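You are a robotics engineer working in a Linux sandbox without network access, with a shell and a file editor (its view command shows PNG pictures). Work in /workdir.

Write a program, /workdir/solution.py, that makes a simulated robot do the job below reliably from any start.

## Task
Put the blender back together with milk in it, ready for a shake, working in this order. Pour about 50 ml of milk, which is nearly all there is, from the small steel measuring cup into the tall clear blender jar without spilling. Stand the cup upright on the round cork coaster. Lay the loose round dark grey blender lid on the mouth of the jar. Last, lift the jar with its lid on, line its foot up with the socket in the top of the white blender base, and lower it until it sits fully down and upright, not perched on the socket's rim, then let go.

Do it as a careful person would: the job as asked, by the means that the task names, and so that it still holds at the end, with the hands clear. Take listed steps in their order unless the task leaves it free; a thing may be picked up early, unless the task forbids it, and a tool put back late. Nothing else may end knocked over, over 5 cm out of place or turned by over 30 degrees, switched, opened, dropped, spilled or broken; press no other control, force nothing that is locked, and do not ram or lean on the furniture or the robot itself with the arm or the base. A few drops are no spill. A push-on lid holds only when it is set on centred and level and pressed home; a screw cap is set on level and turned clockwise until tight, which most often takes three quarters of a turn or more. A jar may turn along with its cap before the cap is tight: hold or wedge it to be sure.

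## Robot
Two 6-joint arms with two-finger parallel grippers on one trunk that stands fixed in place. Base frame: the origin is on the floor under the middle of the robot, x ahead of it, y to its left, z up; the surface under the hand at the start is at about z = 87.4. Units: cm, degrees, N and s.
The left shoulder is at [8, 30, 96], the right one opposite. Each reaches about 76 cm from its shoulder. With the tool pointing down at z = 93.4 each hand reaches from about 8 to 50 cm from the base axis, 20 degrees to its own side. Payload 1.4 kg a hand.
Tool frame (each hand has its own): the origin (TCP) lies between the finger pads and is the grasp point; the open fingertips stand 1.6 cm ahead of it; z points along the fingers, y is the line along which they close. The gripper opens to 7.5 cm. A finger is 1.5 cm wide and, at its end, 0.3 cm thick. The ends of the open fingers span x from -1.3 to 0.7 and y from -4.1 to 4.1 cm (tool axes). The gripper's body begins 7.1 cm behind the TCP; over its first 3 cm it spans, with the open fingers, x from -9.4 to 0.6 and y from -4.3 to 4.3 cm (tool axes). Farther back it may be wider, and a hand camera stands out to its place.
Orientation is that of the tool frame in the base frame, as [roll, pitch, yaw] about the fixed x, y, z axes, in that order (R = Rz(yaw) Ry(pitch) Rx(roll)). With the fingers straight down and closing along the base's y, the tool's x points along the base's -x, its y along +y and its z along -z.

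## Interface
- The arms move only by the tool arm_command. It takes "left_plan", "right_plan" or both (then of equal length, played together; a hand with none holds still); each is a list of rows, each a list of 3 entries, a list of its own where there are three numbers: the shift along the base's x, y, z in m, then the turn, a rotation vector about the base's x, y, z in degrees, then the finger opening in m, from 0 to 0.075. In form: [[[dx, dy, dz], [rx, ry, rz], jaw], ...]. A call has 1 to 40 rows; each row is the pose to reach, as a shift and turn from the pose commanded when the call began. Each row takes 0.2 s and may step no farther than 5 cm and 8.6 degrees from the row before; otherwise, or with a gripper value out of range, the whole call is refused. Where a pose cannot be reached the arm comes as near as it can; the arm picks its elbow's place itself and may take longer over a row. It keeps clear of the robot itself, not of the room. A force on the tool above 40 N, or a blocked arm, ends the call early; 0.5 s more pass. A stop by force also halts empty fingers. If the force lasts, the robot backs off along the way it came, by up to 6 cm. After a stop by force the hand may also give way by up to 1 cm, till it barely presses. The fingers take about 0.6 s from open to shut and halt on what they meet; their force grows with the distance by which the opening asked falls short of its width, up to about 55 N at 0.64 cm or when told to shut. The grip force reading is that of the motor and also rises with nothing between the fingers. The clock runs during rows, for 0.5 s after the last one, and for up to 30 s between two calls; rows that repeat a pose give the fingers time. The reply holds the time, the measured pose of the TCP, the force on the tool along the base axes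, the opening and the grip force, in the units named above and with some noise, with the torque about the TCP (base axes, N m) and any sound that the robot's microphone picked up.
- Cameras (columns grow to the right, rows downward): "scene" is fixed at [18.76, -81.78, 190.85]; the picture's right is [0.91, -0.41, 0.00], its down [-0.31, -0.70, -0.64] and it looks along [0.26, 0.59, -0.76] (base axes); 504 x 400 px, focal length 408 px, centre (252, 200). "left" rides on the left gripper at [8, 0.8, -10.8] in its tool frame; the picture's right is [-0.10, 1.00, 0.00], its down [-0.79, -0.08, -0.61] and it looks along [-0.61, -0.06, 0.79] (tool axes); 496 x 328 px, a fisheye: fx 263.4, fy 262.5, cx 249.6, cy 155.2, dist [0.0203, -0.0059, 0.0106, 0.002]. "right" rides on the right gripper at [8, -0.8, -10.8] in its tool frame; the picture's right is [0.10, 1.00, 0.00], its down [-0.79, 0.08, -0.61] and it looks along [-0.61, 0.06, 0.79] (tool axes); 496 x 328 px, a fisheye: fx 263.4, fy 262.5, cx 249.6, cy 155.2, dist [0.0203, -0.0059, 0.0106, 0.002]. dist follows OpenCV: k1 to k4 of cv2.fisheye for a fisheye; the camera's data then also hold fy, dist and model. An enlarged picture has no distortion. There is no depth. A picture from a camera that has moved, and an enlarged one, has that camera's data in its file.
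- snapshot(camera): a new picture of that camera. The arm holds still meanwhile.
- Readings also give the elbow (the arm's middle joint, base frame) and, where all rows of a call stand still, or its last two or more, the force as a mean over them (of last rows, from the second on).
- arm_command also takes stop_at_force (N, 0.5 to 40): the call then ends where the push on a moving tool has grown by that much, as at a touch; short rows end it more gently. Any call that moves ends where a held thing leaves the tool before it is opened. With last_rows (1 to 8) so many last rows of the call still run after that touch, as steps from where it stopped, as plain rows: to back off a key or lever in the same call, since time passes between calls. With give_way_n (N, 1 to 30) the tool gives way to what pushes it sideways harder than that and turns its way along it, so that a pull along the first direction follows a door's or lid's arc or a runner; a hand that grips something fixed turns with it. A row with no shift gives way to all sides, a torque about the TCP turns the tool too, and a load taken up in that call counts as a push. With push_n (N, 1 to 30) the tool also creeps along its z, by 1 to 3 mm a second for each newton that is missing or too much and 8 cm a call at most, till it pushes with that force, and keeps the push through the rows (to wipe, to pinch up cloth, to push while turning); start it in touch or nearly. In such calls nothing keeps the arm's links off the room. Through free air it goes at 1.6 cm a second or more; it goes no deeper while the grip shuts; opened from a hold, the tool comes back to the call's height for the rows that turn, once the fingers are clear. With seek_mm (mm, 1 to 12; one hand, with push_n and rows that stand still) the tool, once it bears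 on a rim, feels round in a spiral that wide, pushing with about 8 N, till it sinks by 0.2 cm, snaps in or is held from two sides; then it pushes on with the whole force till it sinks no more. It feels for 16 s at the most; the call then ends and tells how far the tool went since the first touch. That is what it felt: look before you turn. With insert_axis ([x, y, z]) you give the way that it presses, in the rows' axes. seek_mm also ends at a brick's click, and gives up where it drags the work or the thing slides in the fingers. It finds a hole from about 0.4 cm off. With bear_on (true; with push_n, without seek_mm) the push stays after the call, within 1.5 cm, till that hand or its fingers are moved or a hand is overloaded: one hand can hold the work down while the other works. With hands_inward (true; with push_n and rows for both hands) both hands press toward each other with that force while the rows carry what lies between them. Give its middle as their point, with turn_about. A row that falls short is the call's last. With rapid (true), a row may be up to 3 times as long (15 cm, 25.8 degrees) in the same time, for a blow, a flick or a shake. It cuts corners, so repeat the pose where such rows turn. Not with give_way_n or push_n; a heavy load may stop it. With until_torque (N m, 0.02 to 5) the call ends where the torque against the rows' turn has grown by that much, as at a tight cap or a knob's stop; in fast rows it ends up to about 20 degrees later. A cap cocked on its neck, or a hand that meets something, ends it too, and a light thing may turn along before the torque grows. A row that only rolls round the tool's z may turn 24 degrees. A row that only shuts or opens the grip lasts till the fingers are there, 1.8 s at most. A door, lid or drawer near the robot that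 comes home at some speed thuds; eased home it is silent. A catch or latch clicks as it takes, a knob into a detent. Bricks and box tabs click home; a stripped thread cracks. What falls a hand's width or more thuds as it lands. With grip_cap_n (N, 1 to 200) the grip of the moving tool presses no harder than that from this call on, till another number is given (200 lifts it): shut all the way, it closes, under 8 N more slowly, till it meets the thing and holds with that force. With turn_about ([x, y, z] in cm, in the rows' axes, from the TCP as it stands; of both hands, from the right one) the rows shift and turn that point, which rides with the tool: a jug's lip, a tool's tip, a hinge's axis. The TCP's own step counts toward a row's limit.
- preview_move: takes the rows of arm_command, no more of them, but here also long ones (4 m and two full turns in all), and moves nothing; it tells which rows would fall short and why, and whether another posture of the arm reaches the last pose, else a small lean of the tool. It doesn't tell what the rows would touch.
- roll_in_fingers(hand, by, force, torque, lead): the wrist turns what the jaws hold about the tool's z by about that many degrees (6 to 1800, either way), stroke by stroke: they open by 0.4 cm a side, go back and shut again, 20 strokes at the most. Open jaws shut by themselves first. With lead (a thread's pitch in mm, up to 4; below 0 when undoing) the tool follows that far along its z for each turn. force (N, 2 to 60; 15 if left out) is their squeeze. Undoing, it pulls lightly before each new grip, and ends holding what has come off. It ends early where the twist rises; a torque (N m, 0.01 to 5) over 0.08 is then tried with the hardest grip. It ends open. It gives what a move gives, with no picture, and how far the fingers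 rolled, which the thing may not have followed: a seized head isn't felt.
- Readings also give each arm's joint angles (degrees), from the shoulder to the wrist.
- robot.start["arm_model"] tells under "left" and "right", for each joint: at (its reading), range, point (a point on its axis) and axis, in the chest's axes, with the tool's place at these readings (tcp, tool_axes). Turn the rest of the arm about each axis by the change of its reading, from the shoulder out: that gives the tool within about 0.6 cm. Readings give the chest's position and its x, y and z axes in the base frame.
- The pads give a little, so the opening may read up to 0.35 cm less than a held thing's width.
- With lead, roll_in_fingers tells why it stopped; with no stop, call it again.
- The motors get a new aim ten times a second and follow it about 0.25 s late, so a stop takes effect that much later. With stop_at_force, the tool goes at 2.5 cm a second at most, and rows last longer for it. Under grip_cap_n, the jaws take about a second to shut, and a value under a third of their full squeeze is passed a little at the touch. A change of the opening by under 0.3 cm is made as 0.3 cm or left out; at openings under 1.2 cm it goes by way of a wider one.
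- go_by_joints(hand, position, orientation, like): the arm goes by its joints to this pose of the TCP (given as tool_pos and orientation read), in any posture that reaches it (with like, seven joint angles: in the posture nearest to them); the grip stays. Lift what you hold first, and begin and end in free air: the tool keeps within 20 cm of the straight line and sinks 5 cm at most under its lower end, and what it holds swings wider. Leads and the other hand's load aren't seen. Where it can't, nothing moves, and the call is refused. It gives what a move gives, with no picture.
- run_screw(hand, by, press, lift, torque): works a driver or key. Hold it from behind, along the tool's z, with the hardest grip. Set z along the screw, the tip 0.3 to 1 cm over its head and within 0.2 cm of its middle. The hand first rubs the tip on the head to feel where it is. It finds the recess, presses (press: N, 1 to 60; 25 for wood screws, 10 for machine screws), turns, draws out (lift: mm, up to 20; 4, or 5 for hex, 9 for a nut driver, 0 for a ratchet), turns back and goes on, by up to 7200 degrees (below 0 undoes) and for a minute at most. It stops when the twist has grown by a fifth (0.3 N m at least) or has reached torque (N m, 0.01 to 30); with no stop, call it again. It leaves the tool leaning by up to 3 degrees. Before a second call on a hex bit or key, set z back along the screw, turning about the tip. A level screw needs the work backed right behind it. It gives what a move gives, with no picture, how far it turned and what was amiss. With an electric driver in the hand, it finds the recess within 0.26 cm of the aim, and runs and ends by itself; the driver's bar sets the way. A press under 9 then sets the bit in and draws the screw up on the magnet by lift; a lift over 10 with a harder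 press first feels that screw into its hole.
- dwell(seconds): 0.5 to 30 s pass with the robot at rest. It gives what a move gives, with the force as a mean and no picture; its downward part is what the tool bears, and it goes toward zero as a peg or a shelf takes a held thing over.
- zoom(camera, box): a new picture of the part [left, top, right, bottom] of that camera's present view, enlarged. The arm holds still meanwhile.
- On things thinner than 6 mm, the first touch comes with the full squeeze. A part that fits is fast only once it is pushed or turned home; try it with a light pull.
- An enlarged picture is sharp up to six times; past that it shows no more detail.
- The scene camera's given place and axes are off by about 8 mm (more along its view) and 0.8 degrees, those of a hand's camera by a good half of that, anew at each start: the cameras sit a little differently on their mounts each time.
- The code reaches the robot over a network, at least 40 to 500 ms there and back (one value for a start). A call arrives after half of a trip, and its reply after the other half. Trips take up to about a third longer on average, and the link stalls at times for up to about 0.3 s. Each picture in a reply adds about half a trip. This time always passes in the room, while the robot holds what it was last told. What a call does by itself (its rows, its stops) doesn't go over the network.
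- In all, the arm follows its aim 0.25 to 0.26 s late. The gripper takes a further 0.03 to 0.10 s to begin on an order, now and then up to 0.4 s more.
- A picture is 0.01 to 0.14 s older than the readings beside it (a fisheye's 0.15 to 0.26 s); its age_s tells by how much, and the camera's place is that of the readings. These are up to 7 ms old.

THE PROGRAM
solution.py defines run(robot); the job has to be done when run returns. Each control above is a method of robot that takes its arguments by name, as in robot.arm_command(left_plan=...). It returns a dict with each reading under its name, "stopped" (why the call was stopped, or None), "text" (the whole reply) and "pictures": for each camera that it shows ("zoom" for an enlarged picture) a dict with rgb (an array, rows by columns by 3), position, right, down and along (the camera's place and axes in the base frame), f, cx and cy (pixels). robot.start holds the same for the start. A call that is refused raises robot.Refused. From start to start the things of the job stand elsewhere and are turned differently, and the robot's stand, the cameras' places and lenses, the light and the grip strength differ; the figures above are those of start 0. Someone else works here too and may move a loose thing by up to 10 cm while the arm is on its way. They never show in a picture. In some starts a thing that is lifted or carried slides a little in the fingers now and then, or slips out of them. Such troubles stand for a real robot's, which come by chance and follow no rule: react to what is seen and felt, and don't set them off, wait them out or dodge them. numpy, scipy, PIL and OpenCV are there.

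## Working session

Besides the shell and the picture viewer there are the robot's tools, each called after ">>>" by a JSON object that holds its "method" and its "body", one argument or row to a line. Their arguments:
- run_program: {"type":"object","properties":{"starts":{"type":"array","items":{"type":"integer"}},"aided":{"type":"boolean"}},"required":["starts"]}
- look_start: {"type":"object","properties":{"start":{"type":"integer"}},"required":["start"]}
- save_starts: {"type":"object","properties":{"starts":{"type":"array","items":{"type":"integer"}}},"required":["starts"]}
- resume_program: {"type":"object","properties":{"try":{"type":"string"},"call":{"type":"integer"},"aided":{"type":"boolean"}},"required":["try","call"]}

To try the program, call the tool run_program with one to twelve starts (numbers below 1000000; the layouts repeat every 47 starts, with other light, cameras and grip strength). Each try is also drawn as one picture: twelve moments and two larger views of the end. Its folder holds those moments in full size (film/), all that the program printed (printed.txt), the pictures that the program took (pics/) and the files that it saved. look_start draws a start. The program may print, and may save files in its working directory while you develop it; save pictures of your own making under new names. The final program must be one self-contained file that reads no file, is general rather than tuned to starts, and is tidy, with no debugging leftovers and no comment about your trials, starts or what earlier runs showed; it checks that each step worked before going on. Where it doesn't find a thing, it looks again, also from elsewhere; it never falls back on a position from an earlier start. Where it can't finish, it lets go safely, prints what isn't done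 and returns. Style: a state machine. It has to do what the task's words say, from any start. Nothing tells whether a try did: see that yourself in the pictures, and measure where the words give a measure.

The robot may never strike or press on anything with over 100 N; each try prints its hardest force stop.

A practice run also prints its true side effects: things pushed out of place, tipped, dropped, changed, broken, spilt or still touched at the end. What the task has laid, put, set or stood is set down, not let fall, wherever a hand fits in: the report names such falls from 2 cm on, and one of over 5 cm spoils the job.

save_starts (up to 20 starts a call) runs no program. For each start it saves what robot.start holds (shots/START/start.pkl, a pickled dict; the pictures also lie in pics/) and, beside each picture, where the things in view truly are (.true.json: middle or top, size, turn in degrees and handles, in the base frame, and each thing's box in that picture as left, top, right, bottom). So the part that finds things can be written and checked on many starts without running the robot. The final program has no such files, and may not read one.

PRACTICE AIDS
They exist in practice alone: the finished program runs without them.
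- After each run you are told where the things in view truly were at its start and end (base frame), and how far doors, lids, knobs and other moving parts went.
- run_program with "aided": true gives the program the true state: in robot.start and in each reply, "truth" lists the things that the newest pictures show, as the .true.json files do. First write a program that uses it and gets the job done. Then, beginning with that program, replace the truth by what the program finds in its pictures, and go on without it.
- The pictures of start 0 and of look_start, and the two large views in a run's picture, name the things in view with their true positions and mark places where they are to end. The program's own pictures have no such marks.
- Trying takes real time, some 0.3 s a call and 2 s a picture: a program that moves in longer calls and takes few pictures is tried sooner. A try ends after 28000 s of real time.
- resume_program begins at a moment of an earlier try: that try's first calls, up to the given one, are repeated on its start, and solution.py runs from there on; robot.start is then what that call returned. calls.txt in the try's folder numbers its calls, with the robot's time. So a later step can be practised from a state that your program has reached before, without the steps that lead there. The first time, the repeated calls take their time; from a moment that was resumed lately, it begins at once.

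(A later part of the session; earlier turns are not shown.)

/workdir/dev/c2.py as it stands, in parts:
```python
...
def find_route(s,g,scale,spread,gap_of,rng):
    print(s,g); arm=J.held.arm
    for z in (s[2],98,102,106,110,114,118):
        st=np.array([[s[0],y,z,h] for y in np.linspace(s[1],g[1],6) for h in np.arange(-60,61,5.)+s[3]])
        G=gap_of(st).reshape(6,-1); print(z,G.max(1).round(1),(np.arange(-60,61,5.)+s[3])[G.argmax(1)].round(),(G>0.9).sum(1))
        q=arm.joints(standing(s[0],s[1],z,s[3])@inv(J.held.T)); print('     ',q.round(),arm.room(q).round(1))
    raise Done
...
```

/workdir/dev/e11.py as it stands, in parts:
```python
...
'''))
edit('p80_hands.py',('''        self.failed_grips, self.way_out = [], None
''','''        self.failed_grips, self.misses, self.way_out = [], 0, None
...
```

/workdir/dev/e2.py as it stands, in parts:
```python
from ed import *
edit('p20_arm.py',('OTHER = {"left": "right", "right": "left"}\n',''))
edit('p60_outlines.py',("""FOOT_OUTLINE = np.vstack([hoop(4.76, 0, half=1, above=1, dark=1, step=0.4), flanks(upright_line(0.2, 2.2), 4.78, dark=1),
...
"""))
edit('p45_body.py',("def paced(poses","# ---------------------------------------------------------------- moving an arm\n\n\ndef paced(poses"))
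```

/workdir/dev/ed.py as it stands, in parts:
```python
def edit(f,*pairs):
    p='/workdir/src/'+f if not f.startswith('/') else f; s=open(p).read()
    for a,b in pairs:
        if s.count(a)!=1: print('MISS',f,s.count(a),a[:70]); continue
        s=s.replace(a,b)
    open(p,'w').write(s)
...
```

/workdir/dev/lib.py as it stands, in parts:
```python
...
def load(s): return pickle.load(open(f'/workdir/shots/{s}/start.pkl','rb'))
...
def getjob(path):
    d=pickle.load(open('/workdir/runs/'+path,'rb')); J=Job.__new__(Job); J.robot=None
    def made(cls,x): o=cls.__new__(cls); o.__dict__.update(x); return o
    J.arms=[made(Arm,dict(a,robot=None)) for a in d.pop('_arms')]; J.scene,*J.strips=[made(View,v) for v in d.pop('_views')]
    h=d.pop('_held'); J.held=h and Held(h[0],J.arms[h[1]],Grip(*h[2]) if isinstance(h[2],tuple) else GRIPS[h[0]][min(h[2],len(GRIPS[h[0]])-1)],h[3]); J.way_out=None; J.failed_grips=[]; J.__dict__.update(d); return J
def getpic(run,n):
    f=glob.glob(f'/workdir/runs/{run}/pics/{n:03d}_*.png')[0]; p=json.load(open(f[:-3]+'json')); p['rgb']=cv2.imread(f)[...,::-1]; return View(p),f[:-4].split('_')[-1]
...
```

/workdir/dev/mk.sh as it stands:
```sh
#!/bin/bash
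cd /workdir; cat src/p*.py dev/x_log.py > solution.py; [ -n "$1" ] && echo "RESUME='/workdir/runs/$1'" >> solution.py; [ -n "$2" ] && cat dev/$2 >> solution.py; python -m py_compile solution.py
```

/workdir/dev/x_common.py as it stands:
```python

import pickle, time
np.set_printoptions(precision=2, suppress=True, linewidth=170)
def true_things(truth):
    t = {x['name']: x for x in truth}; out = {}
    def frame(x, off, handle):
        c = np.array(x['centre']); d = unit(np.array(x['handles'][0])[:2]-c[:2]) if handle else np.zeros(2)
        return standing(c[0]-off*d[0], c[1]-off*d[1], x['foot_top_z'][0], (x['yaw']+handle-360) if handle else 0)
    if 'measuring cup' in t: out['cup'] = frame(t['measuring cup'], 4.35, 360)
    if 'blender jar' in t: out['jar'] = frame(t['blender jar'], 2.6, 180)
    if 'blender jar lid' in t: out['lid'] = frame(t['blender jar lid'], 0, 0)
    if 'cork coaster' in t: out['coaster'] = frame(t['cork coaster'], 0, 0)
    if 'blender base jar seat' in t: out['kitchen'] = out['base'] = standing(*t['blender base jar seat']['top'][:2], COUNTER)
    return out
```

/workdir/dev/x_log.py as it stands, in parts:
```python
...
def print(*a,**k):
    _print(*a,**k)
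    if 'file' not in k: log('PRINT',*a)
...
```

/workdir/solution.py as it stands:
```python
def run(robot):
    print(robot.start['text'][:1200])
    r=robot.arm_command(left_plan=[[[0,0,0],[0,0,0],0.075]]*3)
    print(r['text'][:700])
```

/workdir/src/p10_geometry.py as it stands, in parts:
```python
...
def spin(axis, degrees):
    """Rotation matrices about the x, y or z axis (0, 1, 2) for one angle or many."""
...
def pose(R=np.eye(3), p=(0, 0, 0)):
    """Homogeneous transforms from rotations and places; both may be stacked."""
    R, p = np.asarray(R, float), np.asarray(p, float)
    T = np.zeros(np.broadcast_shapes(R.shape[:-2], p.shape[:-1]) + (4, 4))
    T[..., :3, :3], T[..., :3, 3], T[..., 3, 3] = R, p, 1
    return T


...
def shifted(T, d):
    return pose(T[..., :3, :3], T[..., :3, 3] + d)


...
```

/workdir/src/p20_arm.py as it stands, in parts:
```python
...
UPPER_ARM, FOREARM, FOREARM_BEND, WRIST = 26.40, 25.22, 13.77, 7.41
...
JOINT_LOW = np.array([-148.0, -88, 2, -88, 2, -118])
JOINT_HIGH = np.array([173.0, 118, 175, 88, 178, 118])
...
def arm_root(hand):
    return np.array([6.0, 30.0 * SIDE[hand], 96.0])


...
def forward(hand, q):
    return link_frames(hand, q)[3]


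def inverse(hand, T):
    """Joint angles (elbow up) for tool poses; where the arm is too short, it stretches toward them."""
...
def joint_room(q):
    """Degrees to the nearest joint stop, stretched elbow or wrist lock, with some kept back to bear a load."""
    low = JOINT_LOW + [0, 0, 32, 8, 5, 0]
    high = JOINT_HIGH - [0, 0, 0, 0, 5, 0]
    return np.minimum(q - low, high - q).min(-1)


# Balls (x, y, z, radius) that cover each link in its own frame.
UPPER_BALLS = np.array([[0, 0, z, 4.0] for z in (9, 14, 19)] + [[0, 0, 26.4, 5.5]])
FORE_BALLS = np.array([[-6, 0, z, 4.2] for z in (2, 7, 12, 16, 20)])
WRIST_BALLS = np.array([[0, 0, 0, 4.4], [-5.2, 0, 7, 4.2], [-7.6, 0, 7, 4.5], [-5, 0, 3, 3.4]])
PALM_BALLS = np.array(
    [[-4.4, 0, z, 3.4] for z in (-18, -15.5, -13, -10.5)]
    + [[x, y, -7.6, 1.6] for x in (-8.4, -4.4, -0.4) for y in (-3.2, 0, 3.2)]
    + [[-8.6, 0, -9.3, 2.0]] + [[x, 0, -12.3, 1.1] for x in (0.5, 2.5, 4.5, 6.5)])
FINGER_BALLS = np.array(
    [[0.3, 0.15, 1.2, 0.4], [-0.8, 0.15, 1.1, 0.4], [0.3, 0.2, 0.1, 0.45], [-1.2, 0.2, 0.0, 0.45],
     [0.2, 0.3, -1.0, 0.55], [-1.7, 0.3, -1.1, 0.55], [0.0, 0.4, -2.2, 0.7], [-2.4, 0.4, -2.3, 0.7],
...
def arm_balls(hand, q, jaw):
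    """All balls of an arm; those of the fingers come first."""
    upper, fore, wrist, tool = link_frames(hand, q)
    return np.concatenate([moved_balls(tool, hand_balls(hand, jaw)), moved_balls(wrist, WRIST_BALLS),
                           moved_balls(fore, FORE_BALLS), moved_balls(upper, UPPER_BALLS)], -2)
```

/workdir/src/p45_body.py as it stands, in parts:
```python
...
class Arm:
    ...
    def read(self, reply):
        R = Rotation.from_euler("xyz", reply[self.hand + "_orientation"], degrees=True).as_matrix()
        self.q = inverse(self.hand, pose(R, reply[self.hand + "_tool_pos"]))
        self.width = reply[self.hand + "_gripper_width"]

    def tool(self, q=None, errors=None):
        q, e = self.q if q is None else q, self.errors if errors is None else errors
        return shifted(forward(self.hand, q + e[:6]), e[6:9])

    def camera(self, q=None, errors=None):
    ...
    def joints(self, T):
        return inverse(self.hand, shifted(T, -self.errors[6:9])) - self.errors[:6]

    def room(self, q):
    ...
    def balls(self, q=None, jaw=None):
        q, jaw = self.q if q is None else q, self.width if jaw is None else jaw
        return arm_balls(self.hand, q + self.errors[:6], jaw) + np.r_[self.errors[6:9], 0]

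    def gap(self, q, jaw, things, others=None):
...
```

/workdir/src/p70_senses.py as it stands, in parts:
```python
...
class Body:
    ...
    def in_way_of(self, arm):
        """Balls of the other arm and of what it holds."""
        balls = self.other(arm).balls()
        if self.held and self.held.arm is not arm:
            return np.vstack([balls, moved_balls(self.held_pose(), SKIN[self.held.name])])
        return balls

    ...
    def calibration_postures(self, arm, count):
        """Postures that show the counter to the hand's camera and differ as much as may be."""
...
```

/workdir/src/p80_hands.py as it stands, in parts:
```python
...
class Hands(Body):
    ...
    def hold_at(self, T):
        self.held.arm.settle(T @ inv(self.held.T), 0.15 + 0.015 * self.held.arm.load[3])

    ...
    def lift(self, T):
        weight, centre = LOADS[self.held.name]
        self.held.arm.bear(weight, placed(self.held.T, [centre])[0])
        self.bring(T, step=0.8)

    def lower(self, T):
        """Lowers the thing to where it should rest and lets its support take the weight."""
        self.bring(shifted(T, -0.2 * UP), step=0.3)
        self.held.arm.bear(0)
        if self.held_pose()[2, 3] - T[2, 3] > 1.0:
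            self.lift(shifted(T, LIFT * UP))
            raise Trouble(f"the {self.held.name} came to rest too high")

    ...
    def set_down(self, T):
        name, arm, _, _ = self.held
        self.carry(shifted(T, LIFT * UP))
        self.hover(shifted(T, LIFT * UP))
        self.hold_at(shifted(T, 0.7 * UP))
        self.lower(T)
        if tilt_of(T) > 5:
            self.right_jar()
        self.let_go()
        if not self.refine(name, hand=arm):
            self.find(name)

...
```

```bash
cd /workdir/dev; export OMP_NUM_THREADS=1; cat > c5.py <<'E'
exec(open('lib.py').read())
J=getjob(sorted(glob.glob('/workdir/runs/061_start509/state*.pkl'),key=lambda f:int(f.split('state')[-1][:-4]))[0].split('runs/')[1])
for arm in J.arms:
  for seed in range(4):
    J.rng=np.random.default_rng(seed)
    Q=np.array(J.calibration_postures(arm,8))
    back=arm.joints(arm.tool(Q))
    print(arm.hand,seed,(np.abs(back-Q).max(1)).round(0))
    # routes
    arm.q=PARKED*1.0; todo=list(Q); out=[]
    while todo:
        g=todo.pop(cdist([arm.q],todo).argmin())
        def gap_of(q): return np.where(joint_room(q) > room, arm.gap(q, arm.jaw, J.things, J.in_way_of(arm)), -99)
        room = min(joint_room(np.array([arm.q, g])).min() - 0.5, 2.0)
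        st = find_route(arm.q, g, np.array([1.5, 1.5, 2, 3, 4, 6]), np.array([20, 25, 25, 25, 25, 35]), gap_of, J.rng)
        if st is None: out.append(None); continue
        b=arm.joints(arm.tool(st)); w=(arm.tool(st)@pose(p=-TOOL))[:,:3,3]-arm_root(arm.hand)-arm.errors[6:9]
        o=(w*spin(2,-SIDE[arm.hand]*st[:,0])[...,0]).sum(-1)
        out.append((round(np.abs(b-st).max()),round(o.min(),1))); arm.q=g
    print('   ',out)
    arm.q=PARKED*1.0
E
python c5.py
```

```text
left 0 [0. 0. 0. 0. 0. 0. 0. 0.]
    [(0, np.float64(14.7)), (0, np.float64(20.9)), (0, np.float64(9.1)), (0, np.float64(9.1)), (0, np.float64(22.8)), (0, np.float64(26.9)), (0, np.float64(10.3)), (0, np.float64(10.3))]
left 1 [0. 0. 0. 0. 0. 0. 0. 0.]
    [(0, np.float64(14.7)), (0, np.float64(30.5)), (0, np.float64(28.4)), (0, np.float64(7.3)), (0, np.float64(7.3)), (0, np.float64(19.9)), (0, np.float64(16.8)), (0, np.float64(16.8))]
left 2 [0. 0. 0. 0. 0. 0. 0. 0.]
    [(0, np.float64(14.7)), (0, np.float64(11.6)), (0, np.float64(11.6)), (0, np.float64(19.1)), (0, np.float64(19.1)), (0, np.float64(13.2)), (0, np.float64(13.2)), (0, np.float64(25.2))]
left 3 [0. 0. 0. 0. 0. 0. 0. 0.]
    [(0, np.float64(14.7)), (0, np.float64(28.0)), (0, np.float64(14.4)), (0, np.float64(14.4)), (0, np.float64(28.2)), (0, np.float64(6.2)), (0, np.float64(6.2)), (0, np.float64(16.8))]
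right 0 [0. 0. 0. 0. 0. 0. 0. 0.]
    [(0, np.float64(6.2)), (0, np.float64(6.2)), (0, np.float64(21.3)), (0, np.float64(30.9)), (0, np.float64(30.4)), (0, np.float64(10.5)), (0, np.float64(10.5)), (0, np.float64(16.5))]
right 1 [0. 0. 0. 0. 0. 0. 0. 0.]
    [(0, np.float64(14.2)), (0, np.float64(17.6)), (0, np.float64(17.6)), (0, np.float64(6.8)), (0, np.float64(6.8)), (0, np.float64(34.3)), (0, np.float64(7.0)), (0, np.float64(7.0))]
right 2 [  0.   0.   0. 180.   0.   0.   0.   0.]
    [(0, np.float64(2.2)), (180, np.float64(-1.4)), (180, np.float64(-1.4)), (0, np.float64(17.6)), (0, np.float64(29.1)), (0, np.float64(25.7)), (0, np.float64(15.4)), (0, np.float64(15.4))]
right 3 [0. 0. 0. 0. 0. 0. 0. 0.]
    [(0, np.float64(14.2)), (0, np.float64(23.6)), (0, np.float64(6.8)), (0, np.float64(6.8)), (0, np.float64(13.4)), (0, np.float64(5.9)), (0, np.float64(5.9)), (0, np.float64(13.5))]
```

```bash
cd /workdir/runs; for d in 060_* 061_*; do echo -n "$d: "; head -110 $d/calls.txt | awk '{printf "%s", ($4=="go_by_joints"?"J":($4=="arm_command"?"a":"."))}'; echo; done
```

```text
060_start485: JaJaaa......................a..a..a..a..a..aa..a..a..a.a..a..a..a..a..a..a..a..a.....a..a......a.a..aaaaa..a..
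060_start486: JaJaaa......................a..a..a..a..a..a..aa..a..a.a..a..a..a..a..a..a..a..a.....a..a.......a.a.a.a.a..aaa
060_start494: JaJaaa......................a..a..JJJJJJJJJJJ..aa..a..a..a..a..a.a..a..a..a..a..a..a..a..a.....a..a......a..a.
060_start495: JaJaaa......................a..a..a..a..a..a..aa..a..a.a..a..a..a..JJJaJJJaaaa..JJJJJJa..a..a..a.....a..a.....
060_start496: JaJaaa......................a..a..a..a..a..aa..a..a..a.a..a..a..a..a..a..a..a..a.....a..a......a.a..aaaaaa..a.
060_start497: JaJaaa......................a..a..a..a..aa..a..a..a..a.a..a..a..a..a..a..a..a..a.....a..a......a.a..aaaaaaa..a
060_start498: JaJaaa......................a..a..a..a..a..aa..a..a..a.a..a..a..a..aa..a..a..a..a........a..a.......a.a.a.a.a.
060_start499: JaJaaa......................a..a..a..a..a..aa..a..a..a.a..a..a..a..a..a..a..a..a.....a..a......a..a.a.a.a..aaa
060_start500: JaJaaa......................a..a..a..a..a..aa..a..a..a.a..a..a..a..aa..a..a..a..a.....a..a......a.a..aaaaaaa..
060_start501: JaJaaa......................a..a..a..JJJJJJJJJJJJ..a..a..a..aa..a.a..a..a..a..a..a..a..a..a.....a..a......a.a.
060_start502: JaJaaa......................a..a..a..a..a..a..aa..a..a.a..a..a..a..a..aa..a..a..a.....a..a.......a.a.a.a.a..aa
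060_start503: JaJaaa......................a..a..a..JJJJJJJJJJJJ..a..a..a..aa..a.a..a..a..a..aa..a..a..a..a.....a..a......a.a
061_start496: JaJaaa......................a..a..a..a..a..aa..a..a..a.a..a..a..a..aa..a........a..........a..a......a.a..aaaa
061_start503: JaJaaa......................a..a..a..JJJJJJJJJJJJ..a..a..a..aa..a.a..a..a..a..a..aa..a..a..a.....a..a......a.a
061_start504: JaJaaa......................a..a..a..JJJJJJJJJJJJJJ..a..a..a..aa..a.a..a..a..a..aa..a..a..a..a.....a..a......a
061_start505: JaJaaa......................a..a..a..a..aa..a..a..a..a.a..a..a..a..a..a..a..a..a.....a..a......a.a..aaaaaaaaa.
061_start506: JaJaaa......................a..a..a..JJJJJJJJJJJJ..a..a..a..aa..a.a..a..a..a..a..a..a..a..a.....a..a......a..a
061_start507: JaJaaa......................a..a..a..a..a..a..aa..a..a.a..a..a..aa..a..a..a..a..a.....a..a.......a.a.a.a.a..aa
061_start508: JaJaaa......................a..a..JJJJJJJJJJJ..a..a..a..a..a..a.a..a..a..a..a..a..a..a..a.....a..a......a..a.a
061_start509: JaJaaa......................a..a..a..JJJJJJJJJJ......Ja..a..a..a..aa..a.a..a..a..aa..a..a..a..a..a.....a..a...
061_start510: JaJaaa......................a..a..JJJJJJJJJJJJJJ..a..a..a..a..aa..a.a..a..a..a..a..a..a..a..a.....a..a......a.
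061_start511: JaJa......................a..a..a..a..a..a..a..a..a.a..a..a..a..a..a..a..a..a.....a..a.......a.a.a.a.a..aaaaaa
061_start512: JaJa......................a..a..a..JJJJJJJJJJJJJ..aa..a..a..a..a.a..a..a..a..aa..a..a..a..aa.....a..a.......a.
061_start513: JaJaaa......................a..a..a..JJJJJJJJJJJJ..a..a..a..aa..a.a..a..a..a..a..a..a..a..a.....a..a......a.a.
```

```bash
cd /workdir/dev; export OMP_NUM_THREADS=1; cat > c6.py <<'E'
exec(open('lib.py').read())
for run in ['061_start503','061_start504','061_start508','061_start509','060_start495']:
    J=getjob(sorted(glob.glob(f'/workdir/runs/{run}/state*.pkl'),key=lambda f:int(f.split('state')[-1][:-4]))[0].split('runs/')[1])
    calls=[l.split() for l in open(f'/workdir/runs/{run}/calls.txt')]
    print(run)
    for c in calls[25:100]:
        n=int(c[0])
        if c[3]=='snapshot' and glob.glob(f'/workdir/runs/{run}/pics/{n:03d}_*.png'):
            v,hand=getpic(run,n); arm=[a for a in J.arms if a.hand==hand][0]
            T=v.T@inv(arm.mount); q=inverse(hand,T)
            if calls[n-2][3]=='go_by_joints' or calls[n+1][3]=='go_by_joints': print('  ',n,calls[n-2][3],hand,q.round(0),T[:3,3].round())
E
python c6.py; ls /workdir/runs/061_start503/pics | head -60 | tr '\n' ' '; head -3 /workdir/runs/061_start503/calls.txt
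```

```text
061_start503
000_left.json 000_left.png 000_right.json 000_right.png 000_scene.json 000_scene.png 009_zoom.json 009_zoom.png 010_zoom.json 010_zoom.png 011_zoom.json 011_zoom.png 012_zoom.json 012_zoom.png 013_zoom.json 013_zoom.png 014_zoom.json 014_zoom.png 015_zoom.json 015_zoom.png 016_zoom.json 016_zoom.png 017_zoom.json 017_zoom.png 019_zoom.json 019_zoom.png 020_zoom.json 020_zoom.png 021_zoom.json 021_zoom.png 022_zoom.json 022_zoom.png 024_zoom.json 024_zoom.png 025_zoom.json 025_zoom.png 026_zoom.json 026_zoom.png 027_zoom.json 027_zoom.png 029_zoom.json 029_zoom.png 030_zoom.json 030_zoom.png 031_zoom.json 031_zoom.png 032_zoom.json 032_zoom.png 033_zoom.json 033_zoom.png 036_left.json 036_left.png 037_zoom.json 037_zoom.png 039_left.json 039_left.png 040_zoom.json 040_zoom.png 043_left.json 043_left.png 1 1.0 s go_by_joints
2 3.1 s arm_command
3 4.0 s go_by_jointsTraceback (most recent call last):
  File "/workdir/dev/c6.py", line 9, in <module>
    v,hand=getpic(run,n); arm=[a for a in J.arms if a.hand==hand][0]
                              ~~~~~~~~~~~~~~~~~~~~~~~~~~~~~~~~~~~^^^
IndexError: list index out of range
```

```bash
cd /workdir/dev; export OMP_NUM_THREADS=1; cat > c6.py <<'E'
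exec(open('lib.py').read())
for run in ['061_start503','061_start504','061_start508','061_start509','060_start495']:
    J=getjob(sorted(glob.glob(f'/workdir/runs/{run}/state*.pkl'),key=lambda f:int(f.split('state')[-1][:-4]))[0].split('runs/')[1])
    calls=[l.split() for l in open(f'/workdir/runs/{run}/calls.txt')]
    print(run)
    hp=[f for f in sorted(glob.glob(f'/workdir/runs/{run}/pics/*.json')) if ('left' in f or 'right' in f) and 'true' not in f and '/000_' not in f][:16]
    for f in hp[:6]:
        n=int(os.path.basename(f)[:3])
        v,hand=getpic(run,n); arm=[a for a in J.arms if a.hand==hand][0]
        T=v.T@inv(arm.mount); q=inverse(hand,T); w=(T@pose(p=-TOOL))[:3,3]-arm_root(hand)
        print('  ',n,hand,q.round(0),T[:3,3].round(),np.hypot(*w[:2]).round(1))
E
python c6.py
```

```text
061_start503
   36 left [-13. -16. 107.  53.  61.  60.] [ 37.  25. 109.] 23.7
   39 left [  5.   4. 116.  17.  60.  95.] [ 46.  14. 101.] 33.1
   43 left [ 1.  7. 75. 73. 34. 99.] [ 40.  13. 119.] 31.9
   59 left [-147.  -39.  109.   86.  112.  -82.] [-12.  29. 111.] 9.5
   63 left [ -3. -43. 109.  64.  90. -88.] [ 28.  35. 115.] 9.4
   66 left [ 53. -14.  81.  73. 107. -77.] [ 31.  12. 119.] 20.5
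061_start504
   36 left [ 13.  -6. 103.  48.  65.  39.] [ 37.  13. 106.] 28.6
   39 left [10. 28. 63. 75. 77. 29.] [ 45.  17. 101.] 40.8
   43 left [39. 12. 64. 56. 60. 92.] [ 33.  -7. 121.] 35.5
   61 left [-147.  -39.  109.   87.  112.  -82.] [-11.  29. 111.] 9.0
   66 left [ 35. -45. 110.  69. 112. -72.] [ 26.  28. 115.] 8.5
   69 left [ 47. -22. 136.  19. 122. -88.] [ 36.  16. 103.] 22.3
061_start508
   36 left [  7. -41. 122.  54.  78.  68.] [ 28.  20. 109.] 13.3
   39 left [ -7. -39. 144.  29.  54.  76.] [ 31.  20. 102.] 16.1
   54 left [-148.  -39.  110.   87.  113.  -82.] [-11.  29. 111.] 9.3
   58 left [ -3. -43. 109.  63.  89. -89.] [ 28.  35. 116.] 9.6
   61 left [ 30. -30. 114.  52. 123. -78.] [ 34.  29. 113.] 17.7
   65 left [ 52. -14.  81.  72. 107. -79.] [ 31.  12. 119.] 20.7
061_start509
   37 left [ 13.  -5. 102.  48.  65.  39.] [ 37.  13. 106.] 28.9
   40 left [10. 29. 63. 75. 77. 29.] [ 45.  17. 101.] 41.0
   44 left [ 42.   1.  82.  66. 102.  90.] [ 35.   3. 110.] 30.1
   69 left [  -1.  -35.  108.   66.   67. -105.] [ 31.  28. 113.] 13.5
   72 left [  27.  -19.  132.   12.   87. -103.] [ 42.  16. 104.] 24.5
   76 left [  54.   -3.  122.   22.  133. -102.] [ 39.   9. 103.] 29.8
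060_start495
   36 left [ 13.  -5. 102.  49.  65.  40.] [ 37.  13. 106.] 28.8
   39 left [10. 28. 63. 75. 77. 28.] [ 45.  17. 101.] 40.8
   43 left [ -15.   11.   83.   61.   59. -102.] [ 49.  37. 105.] 35.1
   46 left [  41.    4.   66.   74.  112. -102.] [ 41.  13. 120.] 29.2
   50 left [ 36. -44. 109.  70. 113. -71.] [ 26.  28. 115.] 8.4
   54 left [ 46. -19. 146.  11. 141. -98.] [ 36.  22. 100.] 21.4
```

```bash
cd /workdir/dev; export OMP_NUM_THREADS=1; cp -r ../src src_061; cat p2.py; cat > e12.py <<'E'
from ed import edit
edit('p20_arm.py',
('''    """Degrees to the nearest joint stop, stretched elbow or wrist lock, with some kept back to bear a load."""
    low = JOINT_LOW + [0, 0, 32, 8, 5, 0]
    high = JOINT_HIGH - [0, 0, 0, 0, 5, 0]
    return np.minimum(q - low, high - q).min(-1)
''','''    """Degrees to the nearest joint stop, stretched elbow or wrist lock, with some kept back to bear a load.

    The wrist also has to stay out in front of the first joint's axis, or the arm would swing round.
    """
    low = JOINT_LOW + [0, 0, 32, 8, 5, 0]
    high = JOINT_HIGH - [0, 0, 0, 0, 5, 0]
    slopes = np.radians(np.cumsum(q[..., 1:4], -1) - [0, FOREARM_BEND, 0])
    out = 2 + np.sin(slopes) @ [UPPER_ARM, FOREARM, WRIST]
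    return np.minimum(np.minimum(q - low, high - q).min(-1), 3 * (out - 4))


def droop(hand, X):
    """How far points of an arm hang below what its joints read; this grows as it reaches out."""
    reach = np.linalg.norm(X[..., :2] - arm_root(hand)[:2], axis=-1, keepdims=True)
    return np.clip(0.028 * (reach - 40), 0, 0.6) * UP
'''))
edit('p45_body.py',
('''        return shifted(forward(self.hand, q + e[:6]), e[6:9])
''','''        T = forward(self.hand, q + e[:6])
        return shifted(T, e[6:9] - droop(self.hand, T[..., :3, 3]))
'''),
('''        return inverse(self.hand, shifted(T, -self.errors[6:9])) - self.errors[:6]
''','''        T = shifted(T, -self.errors[6:9])
        return inverse(self.hand, shifted(T, droop(self.hand, T[..., :3, 3]))) - self.errors[:6]
'''),
('''        return arm_balls(self.hand, q + self.errors[:6], jaw) + np.r_[self.errors[6:9], 0]
''','''        balls = arm_balls(self.hand, q + self.errors[:6], jaw)
        balls[..., :3] += self.errors[6:9] - droop(self.hand, balls)
        return balls
'''))
edit('p80_hands.py',
('''T[2, 3] > 1.0:
            self.lift(shifted(T, LIFT * UP))
''','''T[2, 3] > 1.7:
            self.lift(shifted(T, LIFT * UP))
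            self.hold_at(shifted(T, LIFT * UP))
'''),
("self.hold_at(shifted(T, 0.7 * UP))","self.hold_at(shifted(T, 1.0 * UP))"))
E
python e12.py; python c5.py 2>&1 | sed 's/np.float64//g' | head -16; grep -h "lowered" ../runs/06[01]*/log.txt | awk '{print $NF}' | tr -d ']' | sort -n | tail -12 | tr '\n' ' '
```

```text
from lib import *
import warnings; warnings.simplefilter('ignore')
def sim(s):
    th,arms,eye=layout(s); J=Job(FakeRobot(load(s))); J.things=th; out='%d cup%s'%(s,fmt(th['cup']))
    for a in J.arms: a.q=PARKED
    def fin(arm,g): return pour_strain(arm,g,J.things).min()+min(coaster_strain(arm,g,J.things).min(),MOVE_COST+1)
    def chain(n,*f):
        nonlocal out
        for k in range(5):
            m=J.plan(n,*f); out+=' [%.1f %s %s]'%(m.cost,m.arm.hand[0],gname(n,m.grip))
            if m.place is None: return m
            th[n]=m.place; out+=fmt(m.place)
        raise Trouble('LOOP')
    try:
        m=chain('cup',fin); c=coaster_strain(m.arm,m.grip,th); out+=' co%.1f'%c.min()
        th['cup']=coaster_places(th)[c.argmin() if np.isfinite(c.min()) else 10]; out+=' |jar'+fmt(th['jar'])
        chain('jar',J.seating_cost,lambda jars: lid_strain_at(J.arms,th,jars)); out+=' |lid'
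        chain('lid',lambda arm,g: lid_strain(arm,g,th,th['jar']).min())
    except Trouble as e: out+=' !!'+str(e)
    return out
for s in eval(sys.argv[1]): t=time.time(); print(sim(s),'%.0fs'%(time.time()-t),flush=True)
left 0 [0. 0. 0. 0. 0. 0. 0. 0.]
    [(0, (14.7)), (0, (20.9)), (0, (9.1)), (0, (9.1)), (0, (22.8)), (0, (26.9)), (0, (10.3)), (0, (10.3))]
left 1 [0. 0. 0. 0. 0. 0. 0. 0.]
    [(0, (14.7)), (0, (30.5)), (0, (28.4)), (0, (19.9)), (0, (19.9)), (0, (25.7)), (0, (16.8)), (0, (16.8))]
left 2 [0. 0. 0. 0. 0. 0. 0. 0.]
    [(0, (14.7)), (0, (11.6)), (0, (11.6)), (0, (19.1)), (0, (19.1)), (0, (13.2)), (0, (13.2)), (0, (25.2))]
left 3 [0. 0. 0. 0. 0. 0. 0. 0.]
    [(0, (14.7)), (0, (31.8)), (0, (29.6)), (0, (16.8)), (0, (16.8)), (0, (14.4)), (0, (14.4)), (0, (28.0))]
right 0 [0. 0. 0. 0. 0. 0. 0. 0.]
    [(0, (14.2)), (0, (30.4)), (0, (10.5)), (0, (10.5)), (0, (16.5)), (0, (15.8)), (0, (15.8)), (0, (21.7))]
right 1 [0. 0. 0. 0. 0. 0. 0. 0.]
    [(0, (14.2)), (0, (15.4)), (0, (25.0)), (0, (16.5)), (0, (16.5)), (0, (34.8)), (0, (13.6)), (0, (13.6))]
right 2 [0. 0. 0. 0. 0. 0. 0. 0.]
    [(0, (14.1)), (0, (12.8)), (0, (12.8)), (0, (17.6)), (0, (29.1)), (0, (25.7)), (0, (16.9)), (0, (16.9))]
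right 3 [0. 0. 0. 0. 0. 0. 0. 0.]
    [(0, (14.2)), (0, (23.6)), (0, (19.9)), (0, (13.4)), (0, (13.4)), (0, (20.9)), (0, (16.4)), (0, (13.5))]
0.39 0.41 0.51 0.55 0.59 0.62 0.62 0.64 0.68 0.78 0.88 0.97 
```

```bash
cd /workdir/dev; export OMP_NUM_THREADS=1; (python p2.py "range(0,24)" > p3a.txt 2>&1 &); python p2.py "range(24,47)" > p3b.txt 2>&1; sleep 15; cat p3a.txt p3b.txt | cut -c1-250
```

```text
0 cup(54,-33,-173) [0.0 r hdl52] co0.0 |jar(48,-9,63) [4.6 l b86/l90/z13](48,-18,90) [0.2 r b87/l97/z14] |lid [0.1 r hdl52] 4s
1 cup(55,-29,-177) [0.0 r hdl52] co0.0 |jar(52,-15,0) [11.0 r b-105/l82/z11](48,-18,-90) [0.5 r b-87/l97/z14] |lid [0.1 r hdl52] 4s
2 cup(47,-26,155) [0.5 r hdl58] co0.2 |jar(51,2,-93) [5.3 l b-86/l90/z13](44,-8,-120) [0.8 r b-76/l91/z11] |lid [0.1 r hdl52] 4s
3 cup(46,-25,1) [6.7 r rim25](44,-24,-120) [0.0 r hdl52] co0.0 |jar(49,-5,141) [4.5 r b86/l90/z13](44,-8,135) [0.2 r b87/l97/z13] |lid [0.1 r hdl52] 5s
4 cup(47,-21,-3) [6.6 r rim45](44,-18,-105) [0.5 r hdl58] co0.2 |jar(51,1,-92) [5.3 l b-86/l90/z13](44,-8,-120) [0.8 r b-76/l91/z11] |lid [0.1 r hdl52] 6s
5 cup(47,-33,-6) [6.2 r rim25](44,-28,-120) [0.0 r hdl52] co0.0 |jar(44,-11,-24) [3.9 r b-86/l90/z13] |lid [0.1 r hdl52] 3s
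6 cup(49,-18,174) [0.2 r hdl52] co0.0 |jar(50,-1,162) [5.0 r b86/l90/z13](44,-8,135) [0.6 r b87/l97/z13] |lid [0.1 r hdl52] 4s
7 cup(46,-31,168) [0.0 r hdl52] co0.0 |jar(45,-5,-107) [4.5 l b-86/l90/z13](39,-4,180) [0.2 r b86/l90/z13] |lid [0.1 r hdl52] 5s
8 cup(44,-19,7) [6.5 r rim45](44,-18,-105) [0.5 r hdl58] co0.2 |jar(52,0,0) [7.0 r b-99/l89/z13](44,-8,-75) [1.6 r b-77/l98/z14] |lid [0.1 r hdl52] 6s
9 cup(40,-30,40) [6.1 r rim25](39,-28,120) [0.1 l hdl52] co0.0 |jar(42,-7,164) [0.1 r b86/l90/z13] |lid [0.1 r hdl52] 4s
10 cup(48,-34,34) [10.3 r rim45](44,-34,120) [4.2 r hdl15](44,-34,150) [0.0 r hdl52] co0.0 |jar(49,-12,167) [4.9 r b86/l90/z13](44,-14,120) [0.5 r b87/l97/z13] |lid [0.1 r hdl52] 8s
11 cup(53,-16,-156) [0.1 r hdl52] co0.0 |jar(49,0,159) [4.7 r b86/l90/z13](44,-8,135) [0.3 r b87/l97/z13] |lid [0.1 r hdl52] 4s
12 cup(41,-25,-75) [6.1 r rim25](44,-24,-150) [0.0 r hdl52] co0.0 |jar(48,-11,178) [2.3 r b76/l91/z13] |lid [1.0 r hdl52] 3s
13 cup(51,-27,97) [6.4 r rim45](52,-24,165) [0.3 r hdl52] co0.0 |jar(51,-3,93) [4.6 r b86/l90/z13](44,-8,135) [0.2 r b87/l97/z13] |lid [0.1 r hdl52] 6s
14 cup(48,-30,-170) [0.0 r hdl52] co0.0 |jar(49,-16,-174) [4.6 l b-86/l90/z13](44,-14,165) [0.3 r b86/l90/z11] |lid [0.1 r hdl52] 5s
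15 cup(48,-17,-59) [6.5 r rim45](48,-18,-165) [0.5 r hdl58] co0.2 |jar(52,0,0) [6.3 r b-99/l89/z13](44,-8,-75) [0.9 r b-87/l97/z14] |lid [0.1 r hdl52] 6s
16 cup(55,-24,136) [1.5 l hdl58] co0.2 |jar(51,-3,167) [4.6 r b86/l90/z13](44,-8,135) [0.2 r b87/l97/z13] |lid [0.1 r hdl52] 4s
17 cup(55,-22,-166) [0.5 r hdl58] co0.2 |jar(50,1,-99) [5.4 l b-86/l90/z13](44,-8,180) [1.0 r b76/l91/z11] |lid [0.1 r hdl52] 4s
18 cup(49,-24,-73) [6.0 r rim45](48,-24,-150) [0.0 r hdl52] co0.0 |jar(43,-9,-7) [5.9 l b100/l96/z14](48,-18,90) [0.4 r b87/l97/z14] |lid [0.1 r hdl52] 6s
19 cup(44,-23,90) [6.5 r rim25](44,-24,120) [0.5 l hdl58] co0.2 |jar(52,0,0) [6.3 r b-99/l89/z13](44,-8,-75) [0.9 r b-87/l97/z14] |lid [0.1 r hdl52] 6s
20 cup(57,-29,-178) [0.0 r hdl52] co0.0 |jar(50,-12,172) [5.7 r b76/l91/z13](44,-14,120) [0.2 r b87/l97/z13] |lid [0.1 r hdl52] 4s
21 cup(56,-22,-173) [0.2 r hdl52] co0.2 |jar(44,-3,-82) [5.2 r b-86/l90/z13](44,-8,-105) [0.9 r b-76/l91/z11] |lid [0.1 r hdl52] 4s
22 cup(46,-30,104) [6.3 r rim25](48,-28,150) [0.2 r hdl52] co0.0 |jar(52,-5,0) [6.3 r b-100/l96/z14](44,-8,-75) [0.3 r b-87/l97/z14] |lid [0.1 r hdl52] 6s
23 cup(50,-18,131) [0.5 l hdl52] co0.0 |jar(47,4,12) [6.9 r b-100/l96/z14](44,-8,-75) [0.9 r b-87/l97/z14] |lid [0.1 r hdl52] 5s
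24 cup(56,-30,-173) [0.0 r hdl52] co0.0 |jar(52,-15,0) [11.5 r b-105/l82/z11](48,-18,-90) [1.0 r b-87/l97/z14] |lid [0.1 r hdl52] 4s
25 cup(39,-25,21) [6.7 r rim25](44,-24,120) [0.6 l hdl58] co0.2 |jar(53,-3,88) [5.2 r b86/l90/z13](44,-8,135) [0.8 r b77/l98/z14] |lid [0.1 r hdl52] 6s
26 cup(41,-24,64) [6.6 r rim25](44,-24,120) [0.5 l hdl58] co0.2 |jar(52,0,0) [7.2 r b-99/l89/z13](44,-8,-75) [1.8 r b-77/l98/z14] |lid [0.1 r hdl52] 6s
27 cup(48,-23,102) [6.5 r rim25](48,-24,120) [0.5 l hdl58] co0.2 |jar(52,0,0) [7.8 r b-99/l89/z13](44,-8,-75) [2.4 r b-87/l97/z14] |lid [0.1 r hdl52] 7s
28 cup(43,-32,10) [6.9 r rim25](48,-34,-120) [0.5 r hdl52] co0.0 |jar(51,-15,106) [4.5 r b86/l90/z13](44,-14,120) [0.2 r b87/l97/z13] |lid [0.1 r hdl52] 6s
29 cup(49,-23,-170) [0.0 r hdl52] co0.0 |jar(52,-10,0) [8.2 r b-100/l96/z14](44,-8,-75) [1.2 r b-87/l97/z14] |lid [0.1 r hdl52] 4s
30 cup(42,-28,-1) [6.1 r rim25](44,-28,-120) [0.0 r hdl52] co0.0 |jar(47,-8,-95) [1.5 r b-87/l97/z14] |lid [1.4 r hdl52] 3s
31 cup(55,-36,170) [0.0 r hdl52] co0.0 |jar(43,-9,-17) [4.8 r b-86/l90/z13] |lid [0.1 r hdl52] 2s
32 cup(43,-21,-3) [6.9 r rim25](44,-24,-105) [0.8 r hdl52] co0.0 |jar(47,-8,86) [4.4 r b86/l90/z13](44,-8,135) [0.2 r b87/l97/z13] |lid [0.1 r hdl52] 7s
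33 cup(41,-24,37) [6.1 r rim25](44,-24,120) [0.0 l hdl52] co0.0 |jar(46,2,5) [6.4 r b-99/l89/z13](44,-8,-75) [0.9 r b-87/l97/z14] |lid [0.1 r hdl52] 6s
34 cup(53,-23,175) [0.1 r hdl52] co0.0 |jar(51,-3,-166) [5.3 l b-87/l97/z14](44,-8,-105) [0.2 r b-87/l97/z14] |lid [0.1 r hdl52] 5s
35 cup(48,-23,95) [6.5 r rim25](48,-24,120) [0.5 l hdl58] co0.2 |jar(52,0,0) [6.3 r b-99/l89/z13](44,-8,-75) [0.9 r b-87/l97/z14] |lid [0.1 r hdl52] 6s
36 cup(52,-28,-93) [6.0 r rim45](52,-28,-165) [0.0 r hdl52] co0.0 |jar(42,-10,0) [4.8 l b86/l90/z13](48,-18,90) [0.2 r b87/l97/z14] |lid [0.1 r hdl52] 6s
37 cup(46,-23,-19) [6.7 r rim25](44,-24,-120) [0.0 r hdl52] co0.0 |jar(44,-6,89) [1.5 r b87/l97/z14] |lid [0.1 r hdl52] 3s
38 cup(49,-19,-145) [4.0 r hdl30](48,-18,150) [0.0 l hdl52] co0.0 |jar(43,10,92) [5.0 r b87/l97/z13] |lid [4.7 r hdl52](44,-18,15) [0.1 l hdl52] 6s
39 cup(47,-25,-79) [6.0 r rim25](48,-24,-165) [0.0 r hdl52] co0.0 |jar(47,-10,-5) [5.7 l b99/l89/z13](48,-18,90) [0.2 r b87/l97/z14] |lid [0.1 r hdl52] 5s
40 cup(43,-31,88) [6.1 r rim45](44,-28,150) [0.0 r hdl52] co0.0 |jar(44,-4,-3) [6.1 l b99/l89/z13](48,-18,90) [0.6 r b87/l97/z14] |lid [0.1 r hdl52] 6s
41 cup(43,-24,-20) [6.1 r rim45](43,-28,-120) [0.0 r hdl52] co0.0 |jar(47,-5,0) [6.4 r b-100/l96/z14](43,-8,-90) [0.6 r b-86/l90/z13] |lid [0.1 r hdl52] 7s
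42 cup(47,-26,164) [0.0 r hdl52] co0.0 |jar(47,-10,0) [4.3 r b-100/l96/z14] |lid [0.8 r hdl52] 2s
43 cup(51,-26,168) [0.0 r hdl52] co0.0 |jar(44,-9,4) [4.9 l b86/l90/z13](48,-18,90) [0.5 r b87/l97/z14] |lid [0.1 r hdl52] 5s
44 cup(54,-18,-126) [2.8 r hdl58] co1.9 |jar(46,-3,2) [6.6 l b99/l89/z13](48,-18,90) [1.1 r b87/l97/z14] |lid [0.1 r hdl52] 4s
45 cup(53,-15,-172) [0.5 r hdl58] co0.2 |jar(46,-0,-8) [7.0 r b-99/l89/z13](44,-8,-75) [1.7 r b-77/l98/z14] |lid [0.1 r hdl52] 4s
46 cup(44,-30,-11) [6.0 r rim45](44,-28,-120) [0.0 r hdl52] co0.0 |jar(48,-6,-173) [4.4 l b-86/l90/z13](44,-8,-105) [0.2 r b-87/l97/z14] |lid [0.1 r hdl52] 6s
```

```bash
cd /workdir/dev; sh mk.sh; wc -l ../solution.py; awk 'length>120' ../src/*.py | wc -l
```

```text
2134 ../solution.py
0
```

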